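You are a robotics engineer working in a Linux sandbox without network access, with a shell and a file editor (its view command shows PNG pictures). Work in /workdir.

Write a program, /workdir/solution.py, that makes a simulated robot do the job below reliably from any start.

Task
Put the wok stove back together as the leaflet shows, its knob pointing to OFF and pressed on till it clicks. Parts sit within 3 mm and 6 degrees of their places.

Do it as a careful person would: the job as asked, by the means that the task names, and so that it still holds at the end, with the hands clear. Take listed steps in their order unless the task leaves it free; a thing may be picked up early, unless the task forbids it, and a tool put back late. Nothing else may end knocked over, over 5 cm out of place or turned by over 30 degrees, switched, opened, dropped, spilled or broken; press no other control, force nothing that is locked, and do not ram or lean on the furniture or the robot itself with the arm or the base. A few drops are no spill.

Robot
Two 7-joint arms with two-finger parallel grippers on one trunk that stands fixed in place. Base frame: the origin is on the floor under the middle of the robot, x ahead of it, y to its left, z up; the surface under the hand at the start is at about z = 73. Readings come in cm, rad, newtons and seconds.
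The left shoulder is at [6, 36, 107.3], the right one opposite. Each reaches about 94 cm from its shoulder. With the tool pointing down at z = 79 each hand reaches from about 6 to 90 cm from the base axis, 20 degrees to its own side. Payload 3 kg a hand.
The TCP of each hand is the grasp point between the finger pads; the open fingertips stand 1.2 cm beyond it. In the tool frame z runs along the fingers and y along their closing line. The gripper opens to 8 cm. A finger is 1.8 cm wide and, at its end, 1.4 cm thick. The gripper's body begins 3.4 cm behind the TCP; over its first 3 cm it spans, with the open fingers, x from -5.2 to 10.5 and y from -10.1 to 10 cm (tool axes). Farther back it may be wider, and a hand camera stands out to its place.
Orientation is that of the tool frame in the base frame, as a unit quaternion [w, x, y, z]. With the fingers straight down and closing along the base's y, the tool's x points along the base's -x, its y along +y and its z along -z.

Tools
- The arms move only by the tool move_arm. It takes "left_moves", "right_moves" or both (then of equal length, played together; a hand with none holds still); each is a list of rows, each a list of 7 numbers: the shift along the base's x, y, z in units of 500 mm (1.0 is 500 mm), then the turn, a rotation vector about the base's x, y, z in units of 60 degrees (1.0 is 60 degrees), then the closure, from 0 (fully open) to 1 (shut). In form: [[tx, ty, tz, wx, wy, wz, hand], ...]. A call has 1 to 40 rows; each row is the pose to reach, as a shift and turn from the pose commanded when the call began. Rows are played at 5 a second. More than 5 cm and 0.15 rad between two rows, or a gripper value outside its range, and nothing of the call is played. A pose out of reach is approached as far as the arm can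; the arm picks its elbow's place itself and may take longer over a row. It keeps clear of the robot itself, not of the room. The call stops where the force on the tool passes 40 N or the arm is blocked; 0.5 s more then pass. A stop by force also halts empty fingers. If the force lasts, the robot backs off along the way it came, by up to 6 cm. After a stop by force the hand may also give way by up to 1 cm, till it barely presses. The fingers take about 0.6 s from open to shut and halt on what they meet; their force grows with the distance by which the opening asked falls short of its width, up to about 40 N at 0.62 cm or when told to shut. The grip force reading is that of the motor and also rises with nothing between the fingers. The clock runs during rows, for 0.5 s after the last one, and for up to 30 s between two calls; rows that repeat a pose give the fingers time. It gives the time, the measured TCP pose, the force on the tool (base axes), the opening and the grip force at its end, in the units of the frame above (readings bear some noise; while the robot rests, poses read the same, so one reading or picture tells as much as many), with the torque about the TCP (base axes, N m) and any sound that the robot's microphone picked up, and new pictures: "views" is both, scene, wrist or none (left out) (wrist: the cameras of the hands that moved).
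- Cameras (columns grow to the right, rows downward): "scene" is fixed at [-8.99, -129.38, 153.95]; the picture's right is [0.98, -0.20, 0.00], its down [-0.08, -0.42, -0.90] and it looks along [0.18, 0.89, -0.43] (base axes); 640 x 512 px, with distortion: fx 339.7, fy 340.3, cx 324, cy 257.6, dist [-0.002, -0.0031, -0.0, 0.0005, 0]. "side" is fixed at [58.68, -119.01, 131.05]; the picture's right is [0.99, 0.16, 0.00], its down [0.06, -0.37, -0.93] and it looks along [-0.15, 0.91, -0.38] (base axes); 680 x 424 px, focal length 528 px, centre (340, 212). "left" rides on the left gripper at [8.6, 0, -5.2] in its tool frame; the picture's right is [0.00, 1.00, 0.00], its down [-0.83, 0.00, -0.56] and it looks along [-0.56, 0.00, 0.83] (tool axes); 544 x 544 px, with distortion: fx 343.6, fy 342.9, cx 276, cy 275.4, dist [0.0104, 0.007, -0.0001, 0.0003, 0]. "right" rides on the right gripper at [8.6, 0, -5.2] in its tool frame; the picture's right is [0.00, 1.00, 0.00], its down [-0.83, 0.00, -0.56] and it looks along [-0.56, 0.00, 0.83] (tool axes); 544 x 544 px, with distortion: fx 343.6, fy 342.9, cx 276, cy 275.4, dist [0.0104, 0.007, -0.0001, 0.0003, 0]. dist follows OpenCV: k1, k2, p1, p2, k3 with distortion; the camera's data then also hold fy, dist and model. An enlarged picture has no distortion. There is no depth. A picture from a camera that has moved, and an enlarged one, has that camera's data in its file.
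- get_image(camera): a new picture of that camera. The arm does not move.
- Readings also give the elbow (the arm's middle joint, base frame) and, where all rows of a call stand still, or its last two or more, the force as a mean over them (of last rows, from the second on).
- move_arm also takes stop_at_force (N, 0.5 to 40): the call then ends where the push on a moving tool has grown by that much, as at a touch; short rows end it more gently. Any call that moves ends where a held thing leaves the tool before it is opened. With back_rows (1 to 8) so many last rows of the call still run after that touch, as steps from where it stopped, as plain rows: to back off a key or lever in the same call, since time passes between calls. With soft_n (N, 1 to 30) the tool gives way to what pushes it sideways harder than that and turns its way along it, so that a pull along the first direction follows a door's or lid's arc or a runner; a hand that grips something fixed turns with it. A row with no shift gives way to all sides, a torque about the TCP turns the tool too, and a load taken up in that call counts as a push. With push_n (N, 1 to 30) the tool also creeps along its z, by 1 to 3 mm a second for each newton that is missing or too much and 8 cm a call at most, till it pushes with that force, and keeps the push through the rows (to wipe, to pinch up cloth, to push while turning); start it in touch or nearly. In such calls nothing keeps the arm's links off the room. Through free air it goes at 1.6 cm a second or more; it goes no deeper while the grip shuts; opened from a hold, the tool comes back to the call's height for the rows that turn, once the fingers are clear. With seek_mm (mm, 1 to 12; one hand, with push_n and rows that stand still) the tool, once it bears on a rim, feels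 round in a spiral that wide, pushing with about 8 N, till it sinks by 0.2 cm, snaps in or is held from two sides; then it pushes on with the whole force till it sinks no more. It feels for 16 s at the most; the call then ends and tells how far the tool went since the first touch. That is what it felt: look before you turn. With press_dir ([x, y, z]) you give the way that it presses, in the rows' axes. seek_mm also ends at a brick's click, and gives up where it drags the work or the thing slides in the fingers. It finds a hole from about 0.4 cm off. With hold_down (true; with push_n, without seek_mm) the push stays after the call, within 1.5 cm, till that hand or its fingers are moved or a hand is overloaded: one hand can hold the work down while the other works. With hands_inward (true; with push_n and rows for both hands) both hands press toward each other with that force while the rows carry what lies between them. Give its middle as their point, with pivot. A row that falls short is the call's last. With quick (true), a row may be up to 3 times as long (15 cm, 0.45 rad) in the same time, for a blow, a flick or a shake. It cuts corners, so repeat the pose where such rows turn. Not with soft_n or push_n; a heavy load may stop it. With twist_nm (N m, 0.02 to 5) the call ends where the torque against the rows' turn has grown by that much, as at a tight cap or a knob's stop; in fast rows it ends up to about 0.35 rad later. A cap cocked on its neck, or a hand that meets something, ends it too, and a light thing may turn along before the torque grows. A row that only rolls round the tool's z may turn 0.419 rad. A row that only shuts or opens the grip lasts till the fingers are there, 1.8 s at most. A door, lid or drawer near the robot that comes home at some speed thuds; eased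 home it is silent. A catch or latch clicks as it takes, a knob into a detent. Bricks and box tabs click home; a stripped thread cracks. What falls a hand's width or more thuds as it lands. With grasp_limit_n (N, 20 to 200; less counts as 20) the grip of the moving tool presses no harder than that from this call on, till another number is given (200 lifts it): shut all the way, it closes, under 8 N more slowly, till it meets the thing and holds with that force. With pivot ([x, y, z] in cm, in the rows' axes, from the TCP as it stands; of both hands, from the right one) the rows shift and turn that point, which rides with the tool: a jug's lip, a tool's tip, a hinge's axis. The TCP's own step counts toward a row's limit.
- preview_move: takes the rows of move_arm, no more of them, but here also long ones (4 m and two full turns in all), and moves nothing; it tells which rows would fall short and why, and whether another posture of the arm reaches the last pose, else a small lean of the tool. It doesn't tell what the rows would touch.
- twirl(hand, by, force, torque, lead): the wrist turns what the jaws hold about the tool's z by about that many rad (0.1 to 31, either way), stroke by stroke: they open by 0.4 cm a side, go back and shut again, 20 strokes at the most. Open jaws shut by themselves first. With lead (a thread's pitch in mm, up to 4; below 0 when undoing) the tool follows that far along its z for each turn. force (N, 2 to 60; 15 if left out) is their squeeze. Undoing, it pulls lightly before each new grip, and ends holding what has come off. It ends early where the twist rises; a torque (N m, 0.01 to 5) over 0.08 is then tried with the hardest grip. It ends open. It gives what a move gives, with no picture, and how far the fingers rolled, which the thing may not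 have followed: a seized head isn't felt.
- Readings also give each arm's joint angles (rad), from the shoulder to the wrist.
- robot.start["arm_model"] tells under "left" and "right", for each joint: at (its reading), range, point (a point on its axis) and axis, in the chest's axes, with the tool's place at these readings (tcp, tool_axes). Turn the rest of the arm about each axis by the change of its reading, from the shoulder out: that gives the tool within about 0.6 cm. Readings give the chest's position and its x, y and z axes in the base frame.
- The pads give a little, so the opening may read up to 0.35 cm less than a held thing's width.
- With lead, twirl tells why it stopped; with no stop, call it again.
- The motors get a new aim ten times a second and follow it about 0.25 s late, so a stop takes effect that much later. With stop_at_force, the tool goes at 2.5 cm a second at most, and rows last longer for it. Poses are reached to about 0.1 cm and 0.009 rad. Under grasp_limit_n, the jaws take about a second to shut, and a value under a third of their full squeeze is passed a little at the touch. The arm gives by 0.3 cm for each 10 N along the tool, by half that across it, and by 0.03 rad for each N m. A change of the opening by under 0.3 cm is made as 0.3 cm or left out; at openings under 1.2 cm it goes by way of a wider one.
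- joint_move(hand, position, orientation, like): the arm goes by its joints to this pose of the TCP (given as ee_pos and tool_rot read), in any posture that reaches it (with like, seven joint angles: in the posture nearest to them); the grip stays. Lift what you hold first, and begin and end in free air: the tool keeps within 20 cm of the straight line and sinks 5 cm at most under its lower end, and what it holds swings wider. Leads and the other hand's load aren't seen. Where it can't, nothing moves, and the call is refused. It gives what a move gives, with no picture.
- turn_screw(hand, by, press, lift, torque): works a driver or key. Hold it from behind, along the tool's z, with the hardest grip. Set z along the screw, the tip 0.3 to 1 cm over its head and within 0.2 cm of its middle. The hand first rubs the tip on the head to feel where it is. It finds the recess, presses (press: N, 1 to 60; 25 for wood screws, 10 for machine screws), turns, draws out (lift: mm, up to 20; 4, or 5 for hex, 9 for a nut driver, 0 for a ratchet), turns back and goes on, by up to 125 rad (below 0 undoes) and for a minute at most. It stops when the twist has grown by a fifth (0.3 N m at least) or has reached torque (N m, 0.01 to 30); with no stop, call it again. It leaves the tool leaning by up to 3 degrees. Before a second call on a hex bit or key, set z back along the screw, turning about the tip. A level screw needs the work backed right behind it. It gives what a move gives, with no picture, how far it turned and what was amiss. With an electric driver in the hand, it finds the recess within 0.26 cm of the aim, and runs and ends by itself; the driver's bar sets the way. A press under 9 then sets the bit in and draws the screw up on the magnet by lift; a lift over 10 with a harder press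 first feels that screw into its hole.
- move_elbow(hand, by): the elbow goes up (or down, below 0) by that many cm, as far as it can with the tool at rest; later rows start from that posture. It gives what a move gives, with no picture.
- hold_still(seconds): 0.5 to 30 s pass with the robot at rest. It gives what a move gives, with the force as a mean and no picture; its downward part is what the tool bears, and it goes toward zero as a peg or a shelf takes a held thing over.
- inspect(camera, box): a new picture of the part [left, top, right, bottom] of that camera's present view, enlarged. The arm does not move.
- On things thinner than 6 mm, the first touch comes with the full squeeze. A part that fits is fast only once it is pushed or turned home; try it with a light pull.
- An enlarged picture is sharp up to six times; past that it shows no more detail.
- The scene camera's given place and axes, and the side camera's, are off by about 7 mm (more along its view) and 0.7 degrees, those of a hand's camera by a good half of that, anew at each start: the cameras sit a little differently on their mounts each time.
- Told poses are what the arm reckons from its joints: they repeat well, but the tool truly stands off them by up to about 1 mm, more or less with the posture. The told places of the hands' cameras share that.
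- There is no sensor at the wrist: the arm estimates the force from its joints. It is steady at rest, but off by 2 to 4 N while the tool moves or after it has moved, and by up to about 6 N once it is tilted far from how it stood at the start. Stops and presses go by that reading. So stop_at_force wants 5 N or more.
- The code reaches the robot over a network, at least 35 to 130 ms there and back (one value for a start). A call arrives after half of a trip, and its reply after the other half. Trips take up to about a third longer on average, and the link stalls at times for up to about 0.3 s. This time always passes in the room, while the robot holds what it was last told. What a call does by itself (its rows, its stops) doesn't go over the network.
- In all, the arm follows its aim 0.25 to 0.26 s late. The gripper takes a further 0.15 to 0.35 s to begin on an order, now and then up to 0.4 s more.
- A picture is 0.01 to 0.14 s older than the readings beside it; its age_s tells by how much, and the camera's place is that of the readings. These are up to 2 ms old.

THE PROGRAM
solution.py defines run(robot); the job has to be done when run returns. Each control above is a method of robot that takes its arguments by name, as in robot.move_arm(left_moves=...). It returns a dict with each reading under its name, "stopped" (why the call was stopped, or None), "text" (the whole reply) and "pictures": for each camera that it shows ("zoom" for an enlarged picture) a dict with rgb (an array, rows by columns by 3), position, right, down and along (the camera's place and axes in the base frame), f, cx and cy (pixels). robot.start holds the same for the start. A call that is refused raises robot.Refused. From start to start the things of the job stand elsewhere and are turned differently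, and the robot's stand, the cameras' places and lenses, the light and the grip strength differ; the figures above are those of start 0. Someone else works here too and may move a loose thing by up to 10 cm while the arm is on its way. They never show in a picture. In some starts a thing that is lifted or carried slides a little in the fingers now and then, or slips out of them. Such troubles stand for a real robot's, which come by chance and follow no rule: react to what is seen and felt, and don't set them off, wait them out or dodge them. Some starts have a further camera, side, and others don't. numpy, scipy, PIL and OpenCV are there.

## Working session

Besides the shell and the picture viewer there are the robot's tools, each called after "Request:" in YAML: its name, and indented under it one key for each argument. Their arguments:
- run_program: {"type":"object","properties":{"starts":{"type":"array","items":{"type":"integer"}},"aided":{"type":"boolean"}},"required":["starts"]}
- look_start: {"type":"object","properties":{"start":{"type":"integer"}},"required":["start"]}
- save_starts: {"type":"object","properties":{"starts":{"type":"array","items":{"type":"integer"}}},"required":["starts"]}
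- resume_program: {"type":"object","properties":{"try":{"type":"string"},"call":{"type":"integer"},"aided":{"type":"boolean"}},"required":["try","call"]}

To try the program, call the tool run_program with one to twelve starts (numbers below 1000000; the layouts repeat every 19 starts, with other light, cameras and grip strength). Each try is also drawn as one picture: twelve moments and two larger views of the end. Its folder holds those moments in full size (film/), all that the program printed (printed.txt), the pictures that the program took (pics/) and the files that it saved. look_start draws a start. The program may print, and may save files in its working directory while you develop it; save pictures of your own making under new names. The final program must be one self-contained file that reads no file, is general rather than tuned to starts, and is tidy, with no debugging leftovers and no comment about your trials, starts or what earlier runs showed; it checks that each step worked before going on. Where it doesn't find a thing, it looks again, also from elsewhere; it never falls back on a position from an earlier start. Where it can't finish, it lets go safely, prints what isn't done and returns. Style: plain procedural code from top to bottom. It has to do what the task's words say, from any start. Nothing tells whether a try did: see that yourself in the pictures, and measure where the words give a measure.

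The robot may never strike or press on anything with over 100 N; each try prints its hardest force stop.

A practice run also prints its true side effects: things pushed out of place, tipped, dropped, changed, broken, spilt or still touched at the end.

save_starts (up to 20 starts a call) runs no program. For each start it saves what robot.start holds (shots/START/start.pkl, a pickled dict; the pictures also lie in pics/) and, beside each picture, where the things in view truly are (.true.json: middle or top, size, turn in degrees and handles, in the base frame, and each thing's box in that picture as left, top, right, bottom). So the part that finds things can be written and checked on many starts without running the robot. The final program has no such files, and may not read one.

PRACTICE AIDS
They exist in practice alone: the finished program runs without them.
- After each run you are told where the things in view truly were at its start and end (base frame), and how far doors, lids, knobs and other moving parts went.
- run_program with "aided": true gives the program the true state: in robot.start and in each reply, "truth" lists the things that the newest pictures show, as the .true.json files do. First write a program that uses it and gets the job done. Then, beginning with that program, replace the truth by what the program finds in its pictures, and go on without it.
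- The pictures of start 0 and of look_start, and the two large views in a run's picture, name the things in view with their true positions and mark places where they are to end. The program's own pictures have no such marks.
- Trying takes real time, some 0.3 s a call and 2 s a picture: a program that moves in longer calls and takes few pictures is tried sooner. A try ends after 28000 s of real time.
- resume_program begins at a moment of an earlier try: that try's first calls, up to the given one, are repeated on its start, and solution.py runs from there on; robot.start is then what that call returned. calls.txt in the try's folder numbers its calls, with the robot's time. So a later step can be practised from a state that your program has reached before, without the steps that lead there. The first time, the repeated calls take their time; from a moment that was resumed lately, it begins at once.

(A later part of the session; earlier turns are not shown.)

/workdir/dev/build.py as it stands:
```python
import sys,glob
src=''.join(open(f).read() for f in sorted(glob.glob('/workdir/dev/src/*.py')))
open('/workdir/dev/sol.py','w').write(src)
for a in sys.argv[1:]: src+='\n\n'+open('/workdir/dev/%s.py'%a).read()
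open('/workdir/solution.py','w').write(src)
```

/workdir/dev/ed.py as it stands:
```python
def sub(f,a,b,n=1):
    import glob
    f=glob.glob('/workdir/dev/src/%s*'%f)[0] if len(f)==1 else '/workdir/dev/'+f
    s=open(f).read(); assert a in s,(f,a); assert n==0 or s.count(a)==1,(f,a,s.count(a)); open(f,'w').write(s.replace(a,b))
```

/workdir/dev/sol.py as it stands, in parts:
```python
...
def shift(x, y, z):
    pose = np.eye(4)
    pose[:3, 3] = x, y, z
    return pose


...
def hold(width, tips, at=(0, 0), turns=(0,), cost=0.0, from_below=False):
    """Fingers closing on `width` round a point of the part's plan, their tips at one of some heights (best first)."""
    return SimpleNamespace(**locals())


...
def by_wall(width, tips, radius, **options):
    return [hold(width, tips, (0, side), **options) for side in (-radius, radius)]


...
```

Request:
run_program:
  starts: [21,22,24,25,27,28,29,31]

```text
start 21: the program ran to its end; ended at 754 s after 410 calls; force stops 0; side effects: none; picture: runs/044_start21/film.png
truly, at the start (base frame, cm): drip pan middle [72.4, 22.4, 75.0], turned 85.0 degrees; burner base middle [77.8, -22.5, 76.5], turned -90.0 degrees; flame ring middle [77.8, -35.5, 74.9], turned -90.0 degrees; ring cap middle [62.6, -39.6, 74.9], turned -85.0 degrees; burner crown middle [66.3, -22.5, 75.5], turned -90.0 degrees; centre cap middle [48.9, -21.0, 74.0], turned -147.0 degrees; wok support middle [58.6, 34.0, 78.8], turned 0.0 degrees; wok support middle [58.6, 28.5, 78.8], turned 0.0 degrees; wok support middle [58.6, 23.0, 78.8], turned 0.0 degrees; wok support middle [58.6, 17.5, 78.8], turned 0.0 degrees; gas knob middle [48.2, -31.4, 74.2], turned 57.0 degrees; wok stove middle [67.9, -2.0, 78.6],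 turned -90.0 degrees; blue draining board middle [67.3, -2.0, 74.5], turned -90.0 degrees
truly, at the end (base frame, cm): drip pan middle [69.1, -2.0, 82.0], turned 37.0 degrees; burner base middle [69.1, -2.0, 83.6], turned -95.0 degrees; flame ring middle [69.0, -2.0, 84.3], turned -89.0 degrees; ring cap middle [69.0, -2.1, 85.0], turned -84.0 degrees; burner crown middle [69.6, -17.8, 76.3], turned -178.0 degrees; centre cap middle [48.9, -21.0, 74.0], turned -147.0 degrees; wok support middle [58.6, 34.0, 78.8], turned 0.0 degrees; wok support middle [58.6, 28.5, 78.8], turned 0.0 degrees; wok support middle [58.6, 23.0, 78.8], turned 0.0 degrees; wok support middle [58.6, 17.5, 78.8], turned 0.0 degrees; gas knob middle [48.2, -31.4, 74.2], turned 57.0 degrees
Not done: the burner crown was not found. Still to go on: burner crown, centre cap, gas knob

start 22: the program ran to its end; ended at 1068 s after 534 calls; force stops 0; side effects: none; picture: runs/044_start22/film.png
truly, at the start (base frame, cm): drip pan middle [82.8, 24.6, 75.0], turned -32.0 degrees; burner base middle [77.8, -22.5, 76.5], turned -90.0 degrees; flame ring middle [75.2, -37.0, 74.9], turned -26.0 degrees; ring cap middle [59.8, -43.4, 74.5], turned -19.0 degrees; burner crown middle [67.5, -21.7, 75.5], turned 74.0 degrees; centre cap middle [48.9, -8.7, 74.0], turned 120.0 degrees; wok support middle [58.6, 34.0, 78.8], turned 0.0 degrees; wok support middle [58.6, 28.5, 78.8], turned 0.0 degrees; wok support middle [58.6, 23.0, 78.8], turned 0.0 degrees; wok support middle [58.6, 17.5, 78.8], turned 0.0 degrees; gas knob middle [53.3, -29.0, 75.4], turned 5.0 degrees; wok stove middle [67.9, -2.0, 78.6], turned -90.0 degrees; blue draining board middle [67.3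, -2.0, 74.5], turned -90.0 degrees
truly, at the end (base frame, cm): drip pan middle [69.2, -1.9, 82.0], turned -67.0 degrees; burner base middle [69.2, -2.0, 83.6], turned -89.0 degrees; flame ring middle [69.1, -2.0, 84.3], turned -17.0 degrees; ring cap middle [69.2, -1.9, 85.0], turned 22.0 degrees; burner crown middle [69.2, -2.0, 85.5], turned 60.0 degrees; centre cap middle [69.2, -1.9, 86.9], turned 123.0 degrees; wok support middle [58.6, 34.0, 78.8], turned 0.0 degrees; wok support middle [58.6, 28.5, 78.8], turned 0.0 degrees; wok support middle [58.6, 23.0, 78.8], turned 0.0 degrees; wok support middle [58.6, 17.5, 78.8], turned 0.0 degrees; gas knob middle [56.1, -2.0, 82.5], turned -90.0 degrees

start 24: the program ran to its end; ended at 1079 s after 573 calls; force stops 0; side effects: none; picture: runs/044_start24/film.png
truly, at the start (base frame, cm): drip pan middle [82.8, 34.3, 75.0], turned -15.0 degrees; burner base middle [87.8, -17.5, 76.5], turned -90.0 degrees; flame ring middle [87.8, -30.5, 74.9], turned -90.0 degrees; ring cap middle [71.7, -38.0, 74.6], turned -89.0 degrees; burner crown middle [78.4, -14.8, 75.5], turned 88.0 degrees; centre cap middle [58.9, 5.4, 74.0], turned -60.0 degrees; wok support middle [68.6, 39.0, 78.8], turned 0.0 degrees; wok support middle [68.6, 33.5, 78.8], turned 0.0 degrees; wok support middle [68.6, 28.0, 78.8], turned 0.0 degrees; wok support middle [68.6, 22.5, 78.8], turned 0.0 degrees; gas knob middle [62.4, -25.2, 75.4], turned 91.0 degrees
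truly, at the end (base frame, cm): drip pan middle [79.2, 3.0, 82.0], turned -2.0 degrees; burner base middle [79.1, 3.0, 83.6], turned -89.0 degrees; flame ring middle [79.1, 3.0, 84.3], turned -80.0 degrees; ring cap middle [79.2, 3.0, 85.0], turned 142.0 degrees; burner crown middle [79.1, 3.0, 85.5], turned 58.0 degrees; centre cap middle [79.1, 3.0, 86.9], turned -73.0 degrees; wok support middle [68.6, 39.0, 78.8], turned 0.0 degrees; wok support middle [68.6, 33.5, 78.8], turned 0.0 degrees; wok support middle [68.6, 28.0, 78.8], turned 0.0 degrees; wok support middle [68.6, 22.5, 78.8], turned 0.0 degrees; gas knob middle [66.1, 3.0, 82.5], turned -89.0 degrees

start 25: the program ran to its end; ended at 701 s after 313 calls; force stops 0; side effects: none; picture: runs/044_start25/film.png
truly, at the start (base frame, cm): drip pan middle [86.8, 32.9, 75.0], turned 107.0 degrees; burner base middle [82.8, -17.5, 76.5], turned -90.0 degrees; flame ring middle [82.8, -30.5, 74.9], turned -90.0 degrees; ring cap middle [68.8, -30.5, 74.9], turned -90.0 degrees; burner crown middle [73.4, -15.3, 75.5], turned 25.0 degrees; centre cap middle [51.5, -17.3, 73.8], turned -69.0 degrees; wok support middle [63.6, 39.0, 78.8], turned 0.0 degrees; wok support middle [63.6, 33.5, 78.8], turned 0.0 degrees; wok support middle [63.6, 28.0, 78.8], turned 0.0 degrees; wok support middle [63.6, 22.5, 78.8], turned 0.0 degrees; gas knob middle [53.4, -26.4, 74.8], turned 58.0 degrees; wok stove middle [72.9, 3.0, 78.6], turned -90.0 degrees; blue draining board middle [72.3, 3.0, 74.5], turned -90.0 degrees
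truly, at the end (base frame, cm): drip pan middle [74.1, 3.0, 82.0], turned 102.0 degrees; burner base middle [74.1, 3.1, 83.6], turned -89.0 degrees; flame ring middle [74.1, 3.0, 84.3], turned -104.0 degrees; ring cap middle [72.1, -17.5, 74.9], turned 88.0 degrees; burner crown middle [82.3, -26.9, 75.5], turned 10.0 degrees; centre cap middle [51.5, -17.3, 73.8], turned -69.0 degrees; wok support middle [63.6, 39.0, 78.8], turned 0.0 degrees; wok support middle [63.6, 33.5, 78.8], turned 0.0 degrees; wok support middle [63.6, 28.0, 78.8], turned 0.0 degrees; wok support middle [63.6, 22.5, 78.8], turned 0.0 degrees; gas knob middle [53.3, -26.4, 74.8], turned 58.0 degrees
Not done: the ring cap could not be brought into its seat. Still to go on: ring cap, burner crown, centre cap, gas knob

start 27: the program ran to its end; ended at 788 s after 464 calls; force stops 0; side effects: st crown was dropped, not set down; st flame was dropped, not set down; st ring cap was dropped, not set down; picture: runs/044_start27/film.png
truly, at the start (base frame, cm): drip pan middle [75.2, 35.0, 75.0], turned -49.0 degrees; burner base middle [77.8, -22.5, 76.5], turned -90.0 degrees; flame ring middle [77.8, -35.5, 74.9], turned -90.0 degrees; ring cap middle [63.8, -35.5, 74.9], turned -90.0 degrees; burner crown middle [66.6, -24.9, 75.5], turned -178.0 degrees; centre cap middle [45.6, -20.7, 73.8], turned 0.0 degrees; wok support middle [58.6, 34.0, 78.8], turned 0.0 degrees; wok support middle [58.6, 28.5, 78.8], turned 0.0 degrees; wok support middle [58.6, 23.0, 78.8], turned 0.0 degrees; wok support middle [58.6, 17.5, 78.8], turned 0.0 degrees; gas knob middle [54.0, -38.1, 75.4], turned -108.0 degrees; wok stove middle [67.9, -2.0, 78.6], turned -90.0 degrees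; stove leaflet middle [94.3, -32.0, 86.3], turned -90.0 degrees; blue draining board middle [67.3, -2.0, 74.5], turned -90.0 degrees
truly, at the end (base frame, cm): drip pan middle [69.1, -1.9, 82.0], turned -129.0 degrees; burner base middle [69.1, -2.0, 83.6], turned -89.0 degrees; flame ring middle [69.1, -2.1, 84.3], turned -90.0 degrees; ring cap middle [69.1, -2.0, 85.0], turned -92.0 degrees; burner crown middle [69.0, -2.0, 85.5], turned -177.0 degrees; centre cap middle [69.1, -2.0, 86.9], turned 1.0 degrees; wok support middle [58.6, 34.0, 78.8], turned 0.0 degrees; wok support middle [58.6, 28.5, 78.8], turned 0.0 degrees; wok support middle [58.6, 23.0, 78.8], turned 0.0 degrees; wok support middle [58.6, 17.5, 78.8], turned 0.0 degrees; gas knob middle [56.1, -2.0, 82.5], turned -91.0 degrees

start 28: the program ran to its end; ended at 1547 s after 757 calls; force stops 0; side effects: none; picture: runs/044_start28/film.png
truly, at the start (base frame, cm): drip pan middle [73.2, 37.6, 75.0], turned 14.0 degrees; burner base middle [77.8, -12.5, 76.5], turned -90.0 degrees; flame ring middle [76.0, -27.4, 74.9], turned -4.0 degrees; ring cap middle [63.8, -25.5, 74.9], turned -90.0 degrees; burner crown middle [66.3, -12.5, 75.5], turned -90.0 degrees; centre cap middle [52.5, -10.4, 75.0], turned -32.0 degrees; wok support middle [58.6, 44.0, 78.8], turned 0.0 degrees; wok support middle [58.6, 38.5, 78.8], turned 0.0 degrees; wok support middle [58.6, 33.0, 78.8], turned 0.0 degrees; wok support middle [58.6, 27.5, 78.8], turned 0.0 degrees; gas knob middle [45.3, -18.6, 74.2], turned -124.0 degrees; wok stove middle [67.9, 8.0, 78.6], turned -90.0 degrees; blue draining board middle [67.3, 8.0, 74.5], turned -90.0 degrees; stove leaflet middle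 [94.3, -22.0, 86.3], turned -90.0 degrees
truly, at the end (base frame, cm): drip pan middle [69.0, 8.0, 82.0], turned 46.0 degrees; burner base middle [69.1, 8.0, 83.6], turned -92.0 degrees; flame ring middle [69.0, 8.0, 84.3], turned 52.0 degrees; ring cap middle [69.1, 8.0, 85.0], turned -91.0 degrees; burner crown middle [69.0, 8.0, 85.5], turned -90.0 degrees; centre cap middle [69.1, 8.0, 86.9], turned -32.0 degrees; wok support middle [58.6, 44.0, 78.8], turned 0.0 degrees; wok support middle [58.6, 38.5, 78.8], turned 0.0 degrees; wok support middle [58.6, 33.0, 78.8], turned 0.0 degrees; wok support middle [58.6, 27.5, 78.8], turned 0.0 degrees; gas knob middle [47.6, -11.0, 74.9], turned -129.0 degrees; green tray middle [42.3, -68.5, 74.5], turned -90.0 degrees
Not done: the gas knob could not be brought into its seat. Still to go on: gas knob

start 29: the program ran to its end; ended at 943 s after 515 calls; force stops 0; side effects: st ring cap was dropped, not set down; st crown was dropped, not set down; st flame was dropped, not set down; st pan was dropped, not set down; st base was dropped, not set down; picture: runs/044_start29/film.png
truly, at the start (base frame, cm): drip pan middle [83.3, 33.9, 75.0], turned 151.0 degrees; burner base middle [82.8, -17.5, 76.5], turned -90.0 degrees; flame ring middle [82.8, -30.5, 74.9], turned -90.0 degrees; ring cap middle [68.8, -30.5, 74.9], turned -90.0 degrees; burner crown middle [71.3, -17.5, 75.5], turned -90.0 degrees; centre cap middle [64.0, -14.1, 75.0], turned -4.0 degrees; wok support middle [63.6, 39.0, 78.8], turned 0.0 degrees; wok support middle [63.6, 33.5, 78.8], turned 0.0 degrees; wok support middle [63.6, 28.0, 78.8], turned 0.0 degrees; wok support middle [63.6, 22.5, 78.8],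 turned 0.0 degrees; gas knob middle [54.0, -34.9, 74.9], turned -99.0 degrees; wok stove middle [72.9, 3.0, 78.6], turned -90.0 degrees; blue draining board middle [72.3, 3.0, 74.5], turned -90.0 degrees
truly, at the end (base frame, cm): drip pan middle [74.1, 3.1, 82.0], turned 159.0 degrees; burner base middle [74.1, 3.0, 83.6], turned 112.0 degrees; flame ring middle [74.1, 3.1, 84.3], turned 71.0 degrees; ring cap middle [74.2, 3.1, 85.0], turned -89.0 degrees; burner crown middle [74.0, 3.0, 85.5], turned -90.0 degrees; centre cap middle [74.0, 3.0, 86.9], turned -17.0 degrees; wok support middle [63.6, 39.0, 78.8], turned 0.0 degrees; wok support middle [63.6, 33.5, 78.8], turned 0.0 degrees; wok support middle [63.6, 28.0, 78.8], turned 0.0 degrees; wok support middle [63.6, 22.5, 78.8], turned 0.0 degrees; gas knob middle [61.1, 3.0, 82.5], turned -90.0 degrees

start 31: the program ran to its end; ended at 909 s after 491 calls; force stops 0; side effects: none; picture: runs/044_start31/film.png
truly, at the start (base frame, cm): drip pan middle [84.0, 24.2, 75.0], turned 45.0 degrees; burner base middle [77.8, -22.5, 76.5], turned -90.0 degrees; flame ring middle [77.8, -35.5, 74.9], turned -90.0 degrees; ring cap middle [62.3, -43.8, 74.5], turned -77.0 degrees; burner crown middle [66.3, -22.5, 75.5], turned -90.0 degrees; centre cap middle [49.1, -24.7, 74.0], turned -151.0 degrees; wok support middle [58.6, 34.0, 78.8], turned 0.0 degrees; wok support middle [58.6, 28.5, 78.8], turned 0.0 degrees; wok support middle [58.6, 23.0, 78.8], turned 0.0 degrees; wok support middle [58.6, 17.5, 78.8], turned 0.0 degrees; gas knob middle [59.0, -32.8, 75.4], turned 43.0 degrees; wok stove middle [67.9, -2.0, 78.6], turned -90.0 degrees; blue draining board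 middle [67.3, -2.0, 74.5], turned -90.0 degrees; stove leaflet middle [94.3, -32.0, 86.3], turned -90.0 degrees
truly, at the end (base frame, cm): drip pan middle [69.1, -2.0, 82.0], turned 52.0 degrees; burner base middle [69.2, -2.0, 83.6], turned -90.0 degrees; flame ring middle [69.1, -2.0, 84.3], turned -88.0 degrees; ring cap middle [69.2, -2.0, 85.0], turned -82.0 degrees; burner crown middle [69.1, -2.0, 85.5], turned -89.0 degrees; centre cap middle [69.1, -2.0, 86.9], turned 80.0 degrees; wok support middle [58.6, 34.0, 78.8], turned 0.0 degrees; wok support middle [58.6, 28.5, 78.8], turned 0.0 degrees; wok support middle [58.6, 23.0, 78.8], turned 0.0 degrees; wok support middle [58.6, 17.5, 78.8], turned 0.0 degrees; gas knob middle [56.1, -2.0, 82.5], turned -88.0 degrees
```

```bash
cd /workdir; echo == 25; grep -A48 "purpose ring cap" runs/044_start25/log.txt | cut -c1-150 | tail -36; echo == 28;  grep -A42 "purpose gas knob" runs/044_start28/log.txt | cut -c1-150
```

```text
== 25
[265 518s] plan ring cap None
[265 518s] BEGIN make_room
[265 518s] plan ring cap None
[265 518s] END make_room None
[268 526s]   measure ring cap [0.63, 0.64, 0.83] OK [ 72.01 -17.48  75.49] t179.6 h104.3 moved [0.05 0.03 1.89] 177.0deg
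[270 536s]   measure ring cap [0.71, 0.72, 0.64] OK [ 72.01 -17.51  75.45] t179.9 h104.1 moved [ 0.01 -0.03 -0.04] 0.4deg
[270 536s] END rummage ring cap [ 72.01 -17.53 170.   -30.  ] [ 72.01 -17.51  75.45] t179.9 h104.1 10s
[270 536s] plan ring cap None
[270 536s] BEGIN make_room
[270 536s] plan ring cap None
[270 536s] END make_room None
[273 544s]   measure ring cap [0.61, 0.61, 0.8] OK [ 72.01 -17.51  75.48] t179.6 h-169.8 moved [0.03 0.01 1.89] 178.4deg
[275 555s]   measure ring cap [0.73, 0.64] OK [ 72.01 -17.54  75.47] t179.8 h-169.8 moved [ 0.   -0.03 -0.01] 0.2deg
[275 555s] END rummage ring cap [ 72.01 -17.51 170.   -30.  ] [ 72.01 -17.54  75.47] t179.8 h-169.8 9s
[275 555s] plan ring cap None
[275 555s] BEGIN make_room
[275 555s] plan ring cap None
[275 555s] END make_room None
[278 562s]   measure ring cap [0.64, 0.65, 0.8] OK [ 72.02 -17.5   75.49] t179.6 h39.4 moved [0.07 0.02 1.84] 176.5deg
[280 573s]   measure ring cap [0.71, 0.71, 0.65] OK [ 72.   -17.52  75.48] t179.8 h39.4 moved [-0.02 -0.02 -0.01] 0.4deg
[280 573s] END rummage ring cap [ 72.01 -17.54 170.   -30.  ] [ 72.   -17.52  75.48] t179.8 h39.4 10s
[280 573s] plan ring cap None
[280 573s] BEGIN make_room
[280 573s] plan ring cap None
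[280 573s] END make_room None
[283 581s]   measure ring cap [0.64, 0.62, 0.83] OK [ 72.01 -17.47  75.5 ] t179.7 h-84.6 moved [0.1  0.03 1.9 ] 173.6deg
[285 592s]   measure ring cap [0.72, 0.72, 0.63] OK [ 72.   -17.53  75.48] t179.8 h-84.6 moved [-0.01 -0.06 -0.02] 0.3deg
[285 592s] END rummage ring cap [ 72.   -17.52 170.   -30.  ] [ 72.   -17.53  75.48] t179.8 h-84.6 10s
[285 592s] plan ring cap None
[285 592s] BEGIN make_room
[285 592s] plan ring cap None
[285 592s] END make_room None
[288 600s]   measure ring cap [0.63, 0.64, 0.82] OK [ 71.99 -17.52  75.46] t179.6 h-170.4 moved [ 0.03 -0.02  1.89] 177.9deg
[290 609s]   measure ring cap [0.72, 0.72, 0.63] OK [ 72.01 -17.55  75.46] t179.8 h-170.5 moved [ 0.02 -0.03 -0.  ] 0.3deg
[290 609s] END rummage ring cap [ 72.   -17.53 170.   -30.  ] [ 72.01 -17.55  75.46] t179.8 h-170.5 9s
[290 609s] plan ring cap None
== 28
[424 768s] DROPPED on purpose gas knob [51.35 -3.81 85.99]
[429 777s]   measure gas knob [0.3, 0.3, 0.31] NO [ 47.68 -10.53  77.44] t130.3 h120.5 moved [-1.13  1.07  1.49] 168.5deg
[430 777s]   measure gas knob [0.25, 0.53, 0.35] OK [46.92 -9.72 78.12] t94.4 h174.3 moved [ 0.38 -0.19  3.02] 52.3deg
[431 777s]   measure gas knob [0.26, 0.32, 0.33] NO [ 47.5  -10.67  76.1 ] t131.0 h142.7 moved [0.6  0.6  3.51] 132.4deg
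[432 777s]   measure gas knob [0.25, 0.51, 0.4] OK [ 50.19 -11.74  74.07] t84.3 h121.1 moved [ 1.67 -1.17 -0.45] 52.3deg
[432 777s] END rummage gas knob [ 51.35  -3.81 170.   -30.  ] None 6s
[436 790s]   measure gas knob [0.27, 0.33, 0.33] NO [ 47.88 -11.32  76.25] t167.9 h-39.3 moved [ 1.   -1.29  1.64] 141.1deg
[437 790s]   measure gas knob [0.26, 0.37, 0.36] NO [ 48.89 -11.48  72.78] t19.5 h-169.5 moved [ 0.61 -0.43 -0.45] 5.0deg
[438 790s]   measure gas knob [0.26, 0.51, 0.81] OK [ 46.77 -10.18  74.8 ] t83.9 h-69.1 moved [-1.87  2.15 -0.32] 135.9deg
[440 796s]   measure gas knob [0.67, 0.68, 0.6] OK [ 46.75 -10.14  74.89] t83.3 h-66.6 moved [-0.02  0.05  0.08] 0.6deg
[440 796s] END rummage gas knob [ 51.35  -3.81  20.   -15.  ] [ 46.75 -10.14  74.89] t83.3 h-66.6 5s
[440 796s] plan gas knob right w3.8 cost 10.5 yaw 139 lean 130 [-0.   -0.   -0.16] reach 29.8 (4.0s)
[440 796s] plan gas knob None
[440 796s] plan gas knob right w3.8 cost 10.5 yaw 139 lean 130 [-0.   -0.   -0.16] reach 29.8 (3.9s)
[444 816s]   measure gas knob [0.77, 0.51] OK [ 46.61 -10.19  74.6 ] t84.3 h-75.0 moved [-0.14 -0.05 -0.29] 1.0deg
[444 816s] plan gas knob None
[444 816s] plan gas knob None
[444 816s] PICK FAILED gas knob None
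[447 828s]   measure gas knob [0.29, 0.28, 0.36] NO [ 47.32 -10.85  75.8 ] t132.0 h177.5 moved [-1.29  0.79  0.84] 169.1deg
[448 828s]   measure gas knob [0.21, 0.33, 0.28] NO [ 47.4  -10.84  73.62] t43.5 h53.5 moved [ 0.25 -0.11  0.01] 29.0deg
[449 828s]   measure gas knob [0.26, 0.52, 0.39] OK [ 46.69 -10.02  78.25] t94.8 h80.7 moved [ 0.6  -0.11  3.18] 50.9deg
[450 828s]   measure gas knob [0.31, 0.32, 0.29] NO [ 48.04 -12.23  74.53] t61.2 h57.2 moved [ 0.49 -0.43  0.07] 25.1deg
[450 828s] END rummage gas knob [ 46.61 -10.19 170.   -30.  ] None 5s
[454 839s]   measure gas knob [0.29, 0.69, 0.57] OK [ 46.98 -10.04  74.78] t82.6 h-39.7 moved [ 1.04  0.38 -0.74] 50.3deg
[456 844s]   measure gas knob [0.69, 0.69, 0.59] OK [ 46.72 -10.16  74.94] t83.4 h-47.7 moved [-0.26 -0.12  0.16] 1.0deg
[456 844s] END rummage gas knob [ 46.61 -10.19  20.   -15.  ] [ 46.72 -10.16  74.94] t83.4 h-47.7 4s
[456 844s] plan gas knob right w3.8 cost 10.4 yaw 138 lean 130 [-0.    0.   -0.16] reach 30.4 (4.1s)
[456 844s] plan gas knob None
[456 844s] plan gas knob right w3.8 cost 10.4 yaw 138 lean 130 [-0.    0.   -0.16] reach 30.4 (4.1s)
[460 865s]   measure gas knob [0.79, 0.49] OK [ 46.6  -10.17  74.61] t84.4 h-52.3 moved [-0.12 -0.01 -0.33] 1.1deg
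[460 865s] plan gas knob None
[460 865s] plan gas knob None
[460 865s] PICK FAILED gas knob None
[463 877s]   measure gas knob [0.27, 0.28, 0.37] NO [ 47.41 -11.05  75.85] t139.6 h177.5 moved [-1.23  0.57  0.96] 173.5deg
[464 877s]   measure gas knob [0.36, 0.46, 0.31] NO [ 49.29 -10.08  73.53] t90.0 h130.9 moved [ 0.7   0.38 -1.97] 28.8deg
[465 877s]   measure gas knob [0.26, 0.38, 0.27] NO [ 47.35 -10.48  78.02] t68.5 h-30.4 moved [ 0.85 -0.34  3.18] 33.8deg
[466 877s]   measure gas knob [0.34, 0.33, 0.32] NO [ 47.61 -11.81  75.14] t49.5 h58.2 moved [-0.04  0.01  0.21] 1.7deg
[466 877s] END rummage gas knob [ 46.6  -10.17 170.   -30.  ] None 5s
[470 889s]   measure gas knob [0.28, 0.43, 0.49] NO [ 49.39 -12.45  76.38] t112.9 h-27.2 moved [ 3.05 -2.06  1.95] 133.8deg
[471 889s]   measure gas knob [0.24, 0.3, 0.34] NO [ 48.17 -11.4   74.88] t163.7 h-117.5 moved [ 0.63 -1.09  1.73] 166.3deg
[472 889s]   measure gas knob [0.28, 0.78, 0.6] OK [ 46.76 -10.17  74.88] t83.9 h-35.4 moved [ 1.11 -1.08 -0.23] 26.8deg
[474 894s]   measure gas knob [0.64, 0.64, 0.57] OK [ 46.76 -10.16  74.89] t83.4 h-35.6 moved [0.   0.01 0.01] 0.5deg
[474 894s] END rummage gas knob [ 46.6  -10.17  20.   -15.  ] [ 46.76 -10.16  74.89] t83.4 h-35.6 5s
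```

```bash
cd /workdir/dev; export OMP_NUM_THREADS=1; python3 - <<'E'
from ed import sub
sub('a','''[shift(0, 0, 3.1)], 0.7, by_wall(2.42, (0.25, 0.7), 4.19) + by_wall(2.42, (1.2,), 4.19, from_below=True),
                slack=0.34)''','''[shift(0, 0, 3.1)], 0.7,
                by_wall(2.42, (0.25, 0.45, 0.7), 4.19) + by_wall(2.42, (1.2, 1.05, 0.9), 4.19, from_below=True), slack=0.34)''')
sub('a','''[shift(0, 0, 4.88)], 0.7, [hold(4.7, (0.25, 0.75)), hold(4.7, (1.4, 1.15), from_below=True)], tight=26)''',
'''[shift(0, 0, 4.88)], 0.7, [hold(4.7, (0.25, 0.45, 0.75)), hold(4.7, (1.4, 1.25, 1.1), from_below=True)],
                  tight=26)''')
E
cd ..; python3 dev/build.py debug
```

```text
(no output)
```

Request:
run_program:
  starts: [95]

```text
start 95: the program ran to its end; ended at 702 s after 430 calls; force stops 0; side effects: none; picture: runs/045_start95/film.png
truly, at the start (base frame, cm): drip pan middle [78.1, 34.7, 75.0], turned -81.0 degrees; burner base middle [77.8, -22.5, 76.5], turned -90.0 degrees; flame ring middle [77.8, -35.5, 74.9], turned -90.0 degrees; ring cap middle [63.8, -35.5, 74.9], turned -90.0 degrees; burner crown middle [67.7, -23.9, 75.5], turned -13.0 degrees; centre cap middle [49.0, -16.9, 74.0], turned 98.0 degrees; wok support middle [58.6, 34.0, 78.8], turned 0.0 degrees; wok support middle [58.6, 28.5, 78.8], turned 0.0 degrees; wok support middle [58.6, 23.0, 78.8], turned 0.0 degrees; wok support middle [58.6, 17.5, 78.8], turned 0.0 degrees; gas knob middle [46.9, -31.5, 74.2], turned 93.0 degrees; wok stove middle [67.9, -2.0, 78.6], turned -90.0 degrees; blue draining board middle [67.3, -2.0, 74.5], turned -90.0 degrees; stove leaflet middle [94.3, -32.0, 86.3], turned -90.0 degrees
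truly, at the end (base frame, cm): drip pan middle [69.0, -2.0, 82.0], turned -78.0 degrees; burner base middle [69.1, -2.0, 83.6], turned -90.0 degrees; flame ring middle [69.0, -2.0, 84.3], turned -90.0 degrees; ring cap middle [69.0, -2.0, 85.0], turned -90.0 degrees; burner crown middle [69.0, -2.0, 85.5], turned -14.0 degrees; centre cap middle [69.1, -2.0, 86.9], turned 98.0 degrees; wok support middle [62.8, -8.3, 85.8], turned -135.0 degrees; wok support middle [62.8, 4.4, 85.8], turned 135.0 degrees; wok support middle [75.5, -8.3, 85.8], turned -45.0 degrees; wok support middle [75.4, 4.4, 85.8], turned 45.0 degrees; gas knob middle [56.1, -2.0, 82.5], turned -91.0 degrees
```

Request:
run_program:
  starts: [96,97,98,99,100,101,102,103,104,105,106,107]

```text
start 96: the program ran to its end; ended at 787 s after 487 calls; force stops 0; side effects: none; picture: runs/046_start96/film.png
truly, at the start (base frame, cm): drip pan middle [79.8, 38.3, 75.0], turned -118.0 degrees; burner base middle [82.8, -17.5, 76.5], turned -90.0 degrees; flame ring middle [82.8, -30.5, 74.9], turned -90.0 degrees; ring cap middle [68.8, -30.5, 74.9], turned -90.0 degrees; burner crown middle [71.3, -17.5, 75.5], turned -90.0 degrees; centre cap middle [52.3, 2.2, 73.8], turned 167.0 degrees; wok support middle [63.6, 39.0, 78.8], turned 0.0 degrees; wok support middle [63.6, 33.5, 78.8], turned 0.0 degrees; wok support middle [63.6, 28.0, 78.8], turned 0.0 degrees; wok support middle [63.6, 22.5, 78.8], turned 0.0 degrees; gas knob middle [59.2, -33.0, 75.4], turned 15.0 degrees; wok stove middle [72.9, 3.0, 78.6], turned -90.0 degrees; blue draining board middle [72.3, 3.0, 74.5], turned -90.0 degrees; stove leaflet middle [99.3, -27.0, 86.3], turned -90.0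 degrees
truly, at the end (base frame, cm): drip pan middle [74.2, 3.0, 82.0], turned -139.0 degrees; burner base middle [74.1, 3.1, 83.6], turned -95.0 degrees; flame ring middle [74.2, 3.1, 84.3], turned -93.0 degrees; ring cap middle [74.2, 3.0, 85.0], turned -90.0 degrees; burner crown middle [74.1, 3.1, 85.5], turned -91.0 degrees; centre cap middle [74.1, 3.0, 86.9], turned 167.0 degrees; wok support middle [67.7, 9.4, 85.8], turned 135.0 degrees; wok support middle [80.5, 9.4, 85.8], turned 45.0 degrees; wok support middle [67.8, -3.3, 85.8], turned -135.0 degrees; wok support middle [80.4, -3.3, 85.8], turned -45.0 degrees; gas knob middle [61.1, 3.0, 82.5], turned -90.0 degrees

start 97: the program ran to its end; ended at 663 s after 415 calls; force stops 0; side effects: none; picture: runs/046_start97/film.png
truly, at the start (base frame, cm): drip pan middle [72.4, 22.4, 75.0], turned 85.0 degrees; burner base middle [77.8, -22.5, 76.5], turned -90.0 degrees; flame ring middle [77.8, -35.5, 74.9], turned -90.0 degrees; ring cap middle [62.6, -39.6, 74.9], turned -85.0 degrees; burner crown middle [66.3, -22.5, 75.5], turned -90.0 degrees; centre cap middle [48.9, -21.0, 74.0], turned -147.0 degrees; wok support middle [58.6, 34.0, 78.8], turned 0.0 degrees; wok support middle [58.6, 28.5, 78.8], turned 0.0 degrees; wok support middle [58.6, 23.0, 78.8], turned 0.0 degrees; wok support middle [58.6, 17.5, 78.8], turned 0.0 degrees; gas knob middle [48.2, -31.4, 74.2], turned 57.0 degrees; wok stove middle [67.9, -2.0, 78.6], turned -90.0 degrees; blue draining board middle [67.3, -2.0, 74.5], turned -90.0 degrees
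truly, at the end (base frame, cm): drip pan middle [69.1, -2.1, 82.0], turned 88.0 degrees; burner base middle [69.0, -2.0, 83.6], turned -90.0 degrees; flame ring middle [69.1, -2.0, 84.3], turned -90.0 degrees; ring cap middle [69.0, -2.0, 85.0], turned -85.0 degrees; burner crown middle [69.0, -2.1, 85.5], turned -90.0 degrees; centre cap middle [69.1, -2.0, 86.9], turned -148.0 degrees; wok support middle [75.5, -8.3, 85.8], turned -46.0 degrees; wok support middle [75.5, 4.3, 85.8], turned 45.0 degrees; wok support middle [62.7, 4.4, 85.8], turned 135.0 degrees; wok support middle [62.8, -8.3, 85.8], turned -135.0 degrees; gas knob middle [56.1, -2.0, 82.5], turned -90.0 degrees

start 98: the program ran to its end; ended at 734 s after 446 calls; force stops 0; side effects: none; picture: runs/046_start98/film.png
truly, at the start (base frame, cm): drip pan middle [82.8, 24.6, 75.0], turned -32.0 degrees; burner base middle [77.8, -22.5, 76.5], turned -90.0 degrees; flame ring middle [75.2, -37.0, 74.9], turned -27.0 degrees; ring cap middle [59.8, -43.5, 74.5], turned -19.0 degrees; burner crown middle [67.5, -21.7, 75.5], turned 74.0 degrees; centre cap middle [48.9, -8.8, 74.0], turned 120.0 degrees; wok support middle [58.6, 34.0, 78.8], turned 0.0 degrees; wok support middle [58.6, 28.5, 78.8], turned 0.0 degrees; wok support middle [58.6, 23.0, 78.8], turned 0.0 degrees; wok support middle [58.6, 17.5, 78.8], turned 0.0 degrees; gas knob middle [53.3, -29.0, 75.4], turned 5.0 degrees; wok stove middle [67.9, -2.0, 78.6], turned -90.0 degrees; blue draining board middle [67.3, -2.0, 74.5], turned -90.0 degrees; stove leaflet middle [94.3, -32.0, 86.3], turned -90.0 degrees
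truly, at the end (base frame, cm): drip pan middle [69.1, -2.1, 82.0], turned -32.0 degrees; burner base middle [69.1, -1.9, 83.6], turned -90.0 degrees; flame ring middle [69.0, -2.0, 84.3], turned -26.0 degrees; ring cap middle [69.1, -2.0, 85.0], turned -20.0 degrees; burner crown middle [69.1, -2.0, 85.5], turned 74.0 degrees; centre cap middle [69.1, -2.0, 86.9], turned 105.0 degrees; wok support middle [62.8, -8.3, 85.8], turned -135.0 degrees; wok support middle [62.7, 4.3, 85.8], turned 134.0 degrees; wok support middle [75.4, -8.3, 85.8], turned -45.0 degrees; wok support middle [75.4, 4.3, 85.8], turned 45.0 degrees; gas knob middle [56.1, -2.0, 82.5], turned -90.0 degrees

start 99: the program ran to its end; ended at 832 s after 502 calls; force stops 0; side effects: none; picture: runs/046_start99/film.png
truly, at the start (base frame, cm): drip pan middle [75.8, 33.9, 75.0], turned -172.0 degrees; burner base middle [77.8, -22.5, 76.5], turned -90.0 degrees; flame ring middle [77.8, -35.5, 74.9], turned -90.0 degrees; ring cap middle [60.4, -27.4, 74.9], turned -20.0 degrees; burner crown middle [87.0, -3.8, 74.3], turned -168.0 degrees; centre cap middle [48.8, -8.0, 74.0], turned -47.0 degrees; wok support middle [58.6, 34.0, 78.8], turned 0.0 degrees; wok support middle [58.6, 28.5, 78.8], turned 0.0 degrees; wok support middle [58.6, 23.0, 78.8], turned 0.0 degrees; wok support middle [58.6, 17.5, 78.8], turned 0.0 degrees; gas knob middle [47.0, -26.7, 74.2], turned 165.0 degrees; wok stove middle [67.9, -2.0, 78.6], turned -90.0 degrees; blue draining board middle [67.3, -2.0, 74.5], turned -90.0 degrees; stove leaflet middle [94.3, -32.0, 86.3], turned -90.0 degrees
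truly, at the end (base frame, cm): drip pan middle [69.2, -2.0, 82.0], turned -170.0 degrees; burner base middle [69.1, -1.9, 83.6], turned -87.0 degrees; flame ring middle [69.1, -2.0, 84.3], turned -87.0 degrees; ring cap middle [69.1, -2.0, 85.0], turned -18.0 degrees; burner crown middle [69.1, -1.9, 85.5], turned -128.0 degrees; centre cap middle [69.1, -1.9, 86.9], turned -46.0 degrees; wok support middle [75.4, 4.4, 85.8], turned 45.0 degrees; wok support middle [62.7, 4.4, 85.8], turned 135.0 degrees; wok support middle [75.5, -8.3, 85.8], turned -45.0 degrees; wok support middle [62.8, -8.3, 85.8], turned -135.0 degrees; gas knob middle [56.1, -2.0, 82.5], turned -90.0 degrees

start 100: the program ran to its end; ended at 1043 s after 565 calls; force stops 0; side effects: none; picture: runs/046_start100/film.png
truly, at the start (base frame, cm): drip pan middle [82.8, 34.3, 75.0], turned -15.0 degrees; burner base middle [87.8, -17.5, 76.5], turned -90.0 degrees; flame ring middle [87.8, -30.5, 74.9], turned -90.0 degrees; ring cap middle [71.7, -38.0, 74.6], turned -89.0 degrees; burner crown middle [78.4, -14.8, 75.5], turned 89.0 degrees; centre cap middle [58.9, 5.4, 74.0], turned -60.0 degrees; wok support middle [68.6, 39.0, 78.8], turned 0.0 degrees; wok support middle [68.6, 33.5, 78.8], turned 0.0 degrees; wok support middle [68.6, 28.0, 78.8], turned 0.0 degrees; wok support middle [68.6, 22.5, 78.8], turned 0.0 degrees; gas knob middle [62.4, -25.2, 75.4], turned 91.0 degrees; wok stove middle [77.9, 3.0, 78.6], turned -90.0 degrees; blue draining board middle [77.3, 3.0, 74.5], turned -90.0 degrees
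truly, at the end (base frame, cm): drip pan middle [79.2, 3.0, 82.0], turned -12.0 degrees; burner base middle [79.1, 2.9, 83.6], turned -90.0 degrees; flame ring middle [79.1, 3.0, 84.3], turned -62.0 degrees; ring cap middle [79.2, 2.9, 85.0], turned -61.0 degrees; burner crown middle [79.1, 2.9, 85.5], turned 29.0 degrees; centre cap middle [79.1, 3.0, 86.9], turned 169.0 degrees; wok support middle [85.5, 9.4, 85.8], turned 46.0 degrees; wok support middle [72.8, 9.4, 85.8], turned 135.0 degrees; wok support middle [72.8, -3.3, 85.8], turned -135.0 degrees; wok support middle [85.4, -3.3, 85.8], turned -44.0 degrees; gas knob middle [66.1, 3.0, 82.5], turned -90.0 degrees

start 101: the program ran to its end; ended at 753 s after 460 calls; force stops 0; side effects: none; picture: runs/046_start101/film.png
truly, at the start (base frame, cm): drip pan middle [86.8, 32.9, 75.0], turned 107.0 degrees; burner base middle [82.8, -17.5, 76.5], turned -90.0 degrees; flame ring middle [82.8, -30.5, 74.9], turned -90.0 degrees; ring cap middle [68.8, -30.5, 74.9], turned -90.0 degrees; burner crown middle [73.4, -15.3, 75.5], turned 25.0 degrees; centre cap middle [51.5, -17.3, 73.8], turned -69.0 degrees; wok support middle [63.6, 39.0, 78.8], turned 0.0 degrees; wok support middle [63.6, 33.5, 78.8], turned 0.0 degrees; wok support middle [63.6, 28.0, 78.8], turned 0.0 degrees; wok support middle [63.6, 22.5, 78.8], turned 0.0 degrees; gas knob middle [53.4, -26.4, 74.8], turned 58.0 degrees; wok stove middle [72.9, 3.0, 78.6], turned -90.0 degrees; blue draining board middle [72.3, 3.0, 74.5], turned -90.0 degrees
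truly, at the end (base frame, cm): drip pan middle [74.2, 3.0, 82.0], turned 93.0 degrees; burner base middle [74.1, 3.0, 83.6], turned -94.0 degrees; flame ring middle [74.1, 3.0, 84.3], turned -90.0 degrees; ring cap middle [74.1, 3.1, 85.0], turned -83.0 degrees; burner crown middle [74.1, 3.0, 85.5], turned 10.0 degrees; centre cap middle [74.1, 3.0, 86.9], turned -69.0 degrees; wok support middle [67.7, 9.4, 85.8], turned 135.0 degrees; wok support middle [80.5, 9.3, 85.8], turned 45.0 degrees; wok support middle [67.8, -3.3, 85.8], turned -135.0 degrees; wok support middle [80.5, -3.3, 85.8], turned -45.0 degrees; gas knob middle [61.1, 3.0, 82.5], turned -90.0 degrees

start 102: the program ran to its end; ended at 811 s after 349 calls; force stops 0; side effects: none; picture: runs/046_start102/film.png
truly, at the start (base frame, cm): drip pan middle [81.6, 40.1, 75.0], turned 118.0 degrees; burner base middle [82.8, -17.5, 76.5], turned -90.0 degrees; flame ring middle [82.8, -30.5, 74.9], turned -90.0 degrees; ring cap middle [68.8, -30.5, 74.9], turned -90.0 degrees; burner crown middle [71.3, -17.5, 75.5], turned -90.0 degrees; centre cap middle [50.1, -16.6, 73.8], turned -161.0 degrees; wok support middle [63.6, 39.0, 78.8], turned 0.0 degrees; wok support middle [63.6, 33.5, 78.8], turned 0.0 degrees; wok support middle [63.6, 28.0, 78.8], turned 0.0 degrees; wok support middle [63.6, 22.5, 78.8], turned 0.0 degrees; gas knob middle [56.3, -26.0, 75.4], turned 23.0 degrees; wok stove middle [72.9, 3.0, 78.6], turned -90.0 degrees; blue draining board middle [72.3, 3.0, 74.5], turned -90.0 degrees
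truly, at the end (base frame, cm): drip pan middle [74.0, 3.0, 82.0], turned 123.0 degrees; burner base middle [74.2, 3.0, 83.6], turned -89.0 degrees; flame ring middle [74.2, 2.9, 84.3], turned -91.0 degrees; ring cap middle [74.3, 2.8, 85.0], turned -88.0 degrees; burner crown middle [74.1, 3.0, 85.5], turned -89.0 degrees; centre cap middle [74.1, 3.0, 86.9], turned -160.0 degrees; wok support middle [63.6, 39.0, 78.8], turned 0.0 degrees; wok support middle [63.6, 33.5, 78.8], turned 0.0 degrees; wok support middle [63.6, 28.0, 78.8], turned 0.0 degrees; wok support middle [63.6, 22.5, 78.8], turned 0.0 degrees; gas knob middle [56.3, -26.0, 75.4], turned 23.0 degrees
Not done: the ring cap could not be brought into its seat. Still to go on: ring cap, wok support, wok support, wok support, wok support, gas knob

start 103: the program ran to its end; ended at 650 s after 421 calls; force stops 0; side effects: none; picture: runs/046_start103/film.png
truly, at the start (base frame, cm): drip pan middle [75.2, 35.0, 75.0], turned -49.0 degrees; burner base middle [77.8, -22.5, 76.5], turned -90.0 degrees; flame ring middle [77.8, -35.5, 74.9], turned -90.0 degrees; ring cap middle [63.8, -35.5, 74.9], turned -90.0 degrees; burner crown middle [66.6, -24.9, 75.5], turned -178.0 degrees; centre cap middle [45.6, -20.7, 73.8], turned 0.0 degrees; wok support middle [58.6, 34.0, 78.8], turned 0.0 degrees; wok support middle [58.6, 28.5, 78.8], turned 0.0 degrees; wok support middle [58.6, 23.0, 78.8], turned 0.0 degrees; wok support middle [58.6, 17.5, 78.8], turned 0.0 degrees; gas knob middle [54.0, -38.1, 75.4], turned -108.0 degrees; wok stove middle [67.9, -2.0, 78.6], turned -90.0 degrees; blue draining board middle [67.3, -2.0, 74.5], turned -90.0 degrees
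truly, at the end (base frame, cm): drip pan middle [69.1, -2.0, 82.0], turned -55.0 degrees; burner base middle [69.2, -2.0, 83.6], turned -90.0 degrees; flame ring middle [69.1, -1.9, 84.3], turned -90.0 degrees; ring cap middle [69.1, -1.9, 85.0], turned -90.0 degrees; burner crown middle [69.2, -2.0, 85.5], turned -164.0 degrees; centre cap middle [69.2, -2.0, 86.9], turned 0.0 degrees; wok support middle [75.5, -8.3, 85.8], turned -45.0 degrees; wok support middle [75.5, 4.3, 85.8], turned 45.0 degrees; wok support middle [62.7, 4.4, 85.8], turned 135.0 degrees; wok support middle [62.8, -8.4, 85.8], turned -135.0 degrees; gas knob middle [56.1, -2.0, 82.5], turned -89.0 degrees

start 104: the program ran to its end; ended at 657 s after 419 calls; force stops 0; side effects: none; picture: runs/046_start104/film.png
truly, at the start (base frame, cm): drip pan middle [73.2, 37.6, 75.0], turned 14.0 degrees; burner base middle [77.8, -12.5, 76.5], turned -90.0 degrees; flame ring middle [76.0, -27.4, 74.9], turned -4.0 degrees; ring cap middle [63.8, -25.5, 74.9], turned -90.0 degrees; burner crown middle [66.3, -12.5, 75.5], turned -90.0 degrees; centre cap middle [52.5, -10.4, 75.0], turned -32.0 degrees; wok support middle [58.6, 44.0, 78.8], turned 0.0 degrees; wok support middle [58.6, 38.5, 78.8], turned 0.0 degrees; wok support middle [58.6, 33.0, 78.8], turned 0.0 degrees; wok support middle [58.6, 27.5, 78.8], turned 0.0 degrees; gas knob middle [45.3, -18.6, 74.2], turned -124.0 degrees; wok stove middle [67.9, 8.0, 78.6], turned -90.0 degrees; blue draining board middle [67.3, 8.0, 74.5], turned -90.0 degrees; stove leaflet middle [94.3, -22.0, 86.3], turned -90.0 degrees
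truly, at the end (base frame, cm): drip pan middle [69.1, 8.0, 82.0], turned 19.0 degrees; burner base middle [69.1, 8.0, 83.6], turned -90.0 degrees; flame ring middle [69.1, 8.1, 84.3], turned -4.0 degrees; ring cap middle [69.2, 8.1, 85.0], turned -90.0 degrees; burner crown middle [69.1, 8.0, 85.5], turned -89.0 degrees; centre cap middle [69.1, 8.1, 86.9], turned -31.0 degrees; wok support middle [62.8, 1.7, 85.8], turned -135.0 degrees; wok support middle [75.5, 1.6, 85.8], turned -45.0 degrees; wok support middle [75.4, 14.4, 85.8], turned 45.0 degrees; wok support middle [62.7, 14.4, 85.8], turned 135.0 degrees; gas knob middle [56.1, 8.0, 82.5], turned -89.0 degrees; green tray middle [42.3, -68.5, 74.5], turned -90.0 degrees

start 105: the program ran to its end; ended at 676 s after 426 calls; force stops 0; side effects: none; picture: runs/046_start105/film.png
truly, at the start (base frame, cm): drip pan middle [83.3, 33.9, 75.0], turned 151.0 degrees; burner base middle [82.8, -17.5, 76.5], turned -90.0 degrees; flame ring middle [82.8, -30.5, 74.9], turned -90.0 degrees; ring cap middle [68.8, -30.5, 74.9], turned -90.0 degrees; burner crown middle [71.3, -17.5, 75.5], turned -90.0 degrees; centre cap middle [64.0, -14.1, 75.0], turned -4.0 degrees; wok support middle [63.6, 39.0, 78.8], turned 0.0 degrees; wok support middle [63.6, 33.5, 78.8], turned 0.0 degrees; wok support middle [63.6, 28.0, 78.8], turned 0.0 degrees; wok support middle [63.6, 22.5, 78.8], turned 0.0 degrees; gas knob middle [54.0, -34.9, 74.9], turned -99.0 degrees; wok stove middle [72.9, 3.0, 78.6], turned -90.0 degrees
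truly, at the end (base frame, cm): drip pan middle [74.1, 3.1, 82.0], turned 149.0 degrees; burner base middle [74.2, 3.1, 83.6], turned -90.0 degrees; flame ring middle [74.2, 3.1, 84.3], turned -90.0 degrees; ring cap middle [74.2, 3.2, 85.0], turned -89.0 degrees; burner crown middle [74.2, 3.2, 85.5], turned -89.0 degrees; centre cap middle [74.2, 3.3, 86.9], turned -4.0 degrees; wok support middle [67.7, 9.4, 85.8], turned 135.0 degrees; wok support middle [80.4, 9.4, 85.8], turned 45.0 degrees; wok support middle [67.8, -3.3, 85.8], turned -135.0 degrees; wok support middle [80.5, -3.3, 85.8], turned -45.0 degrees; gas knob middle [61.1, 3.1, 82.5], turned -90.0 degrees

start 106: the program ran to its end; ended at 804 s after 470 calls; force stops 0; side effects: none; picture: runs/046_start106/film.png
truly, at the start (base frame, cm): drip pan middle [80.9, 41.5, 75.0], turned 93.0 degrees; burner base middle [77.8, -12.5, 76.5], turned -90.0 degrees; flame ring middle [76.5, -28.0, 74.9], turned 9.0 degrees; ring cap middle [61.5, -25.5, 74.9], turned -113.0 degrees; burner crown middle [66.3, -12.5, 75.5], turned -90.0 degrees; centre cap middle [54.3, -13.8, 75.0], turned -88.0 degrees; wok support middle [58.6, 44.0, 78.8], turned 0.0 degrees; wok support middle [58.6, 38.5, 78.8], turned 0.0 degrees; wok support middle [58.6, 33.0, 78.8], turned 0.0 degrees; wok support middle [58.6, 27.5, 78.8], turned 0.0 degrees; gas knob middle [48.2, -28.1, 74.2], turned 139.0 degrees; wok stove middle [67.9, 8.0, 78.6], turned -90.0 degrees; blue draining board middle [67.3, 8.0, 74.5], turned -90.0 degrees
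truly, at the end (base frame, cm): drip pan middle [69.0, 8.1, 82.0], turned 96.0 degrees; burner base middle [69.0, 8.0, 83.6], turned -90.0 degrees; flame ring middle [69.0, 8.0, 84.3], turned 8.0 degrees; ring cap middle [69.0, 8.0, 85.0], turned -114.0 degrees; burner crown middle [69.0, 8.0, 85.5], turned -90.0 degrees; centre cap middle [69.1, 8.0, 86.9], turned -92.0 degrees; wok support middle [62.7, 14.4, 85.8], turned 135.0 degrees; wok support middle [75.5, 14.3, 85.8], turned 45.0 degrees; wok support middle [75.5, 1.7, 85.8], turned -45.0 degrees; wok support middle [62.8, 1.7, 85.8], turned -135.0 degrees; gas knob middle [56.1, 8.0, 82.5], turned -89.0 degrees; green tray middle [42.3, -68.5, 74.5], turned -90.0 degrees

start 107: the program ran to its end; ended at 688 s after 424 calls; force stops 0; side effects: none; picture: runs/046_start107/film.png
truly, at the start (base frame, cm): drip pan middle [84.0, 24.2, 75.0], turned 45.0 degrees; burner base middle [77.8, -22.5, 76.5], turned -90.0 degrees; flame ring middle [77.8, -35.5, 74.9], turned -90.0 degrees; ring cap middle [62.3, -43.9, 74.5], turned -77.0 degrees; burner crown middle [66.3, -22.5, 75.5], turned -90.0 degrees; centre cap middle [49.1, -24.7, 74.0], turned -151.0 degrees; wok support middle [58.6, 34.0, 78.8], turned 0.0 degrees; wok support middle [58.6, 28.5, 78.8], turned 0.0 degrees; wok support middle [58.6, 23.0, 78.8], turned 0.0 degrees; wok support middle [58.6, 17.5, 78.8], turned 0.0 degrees; gas knob middle [59.0, -32.8, 75.4], turned 43.0 degrees; wok stove middle [67.9, -2.0, 78.6], turned -90.0 degrees; blue draining board middle [67.3, -2.0, 74.5], turned -90.0 degrees
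truly, at the end (base frame, cm): drip pan middle [69.1, -2.0, 82.0], turned 49.0 degrees; burner base middle [69.1, -2.0, 83.6], turned -90.0 degrees; flame ring middle [69.0, -2.0, 84.3], turned -91.0 degrees; ring cap middle [69.2, -2.0, 85.0], turned -94.0 degrees; burner crown middle [69.1, -2.0, 85.5], turned -90.0 degrees; centre cap middle [69.1, -2.0, 86.9], turned -151.0 degrees; wok support middle [62.8, -8.3, 85.8], turned -135.0 degrees; wok support middle [62.7, 4.4, 85.8], turned 135.0 degrees; wok support middle [75.5, -8.3, 85.8], turned -45.0 degrees; wok support middle [75.4, 4.3, 85.8], turned 45.0 degrees; gas knob middle [56.1, -2.0, 82.5], turned -89.0 degrees
```

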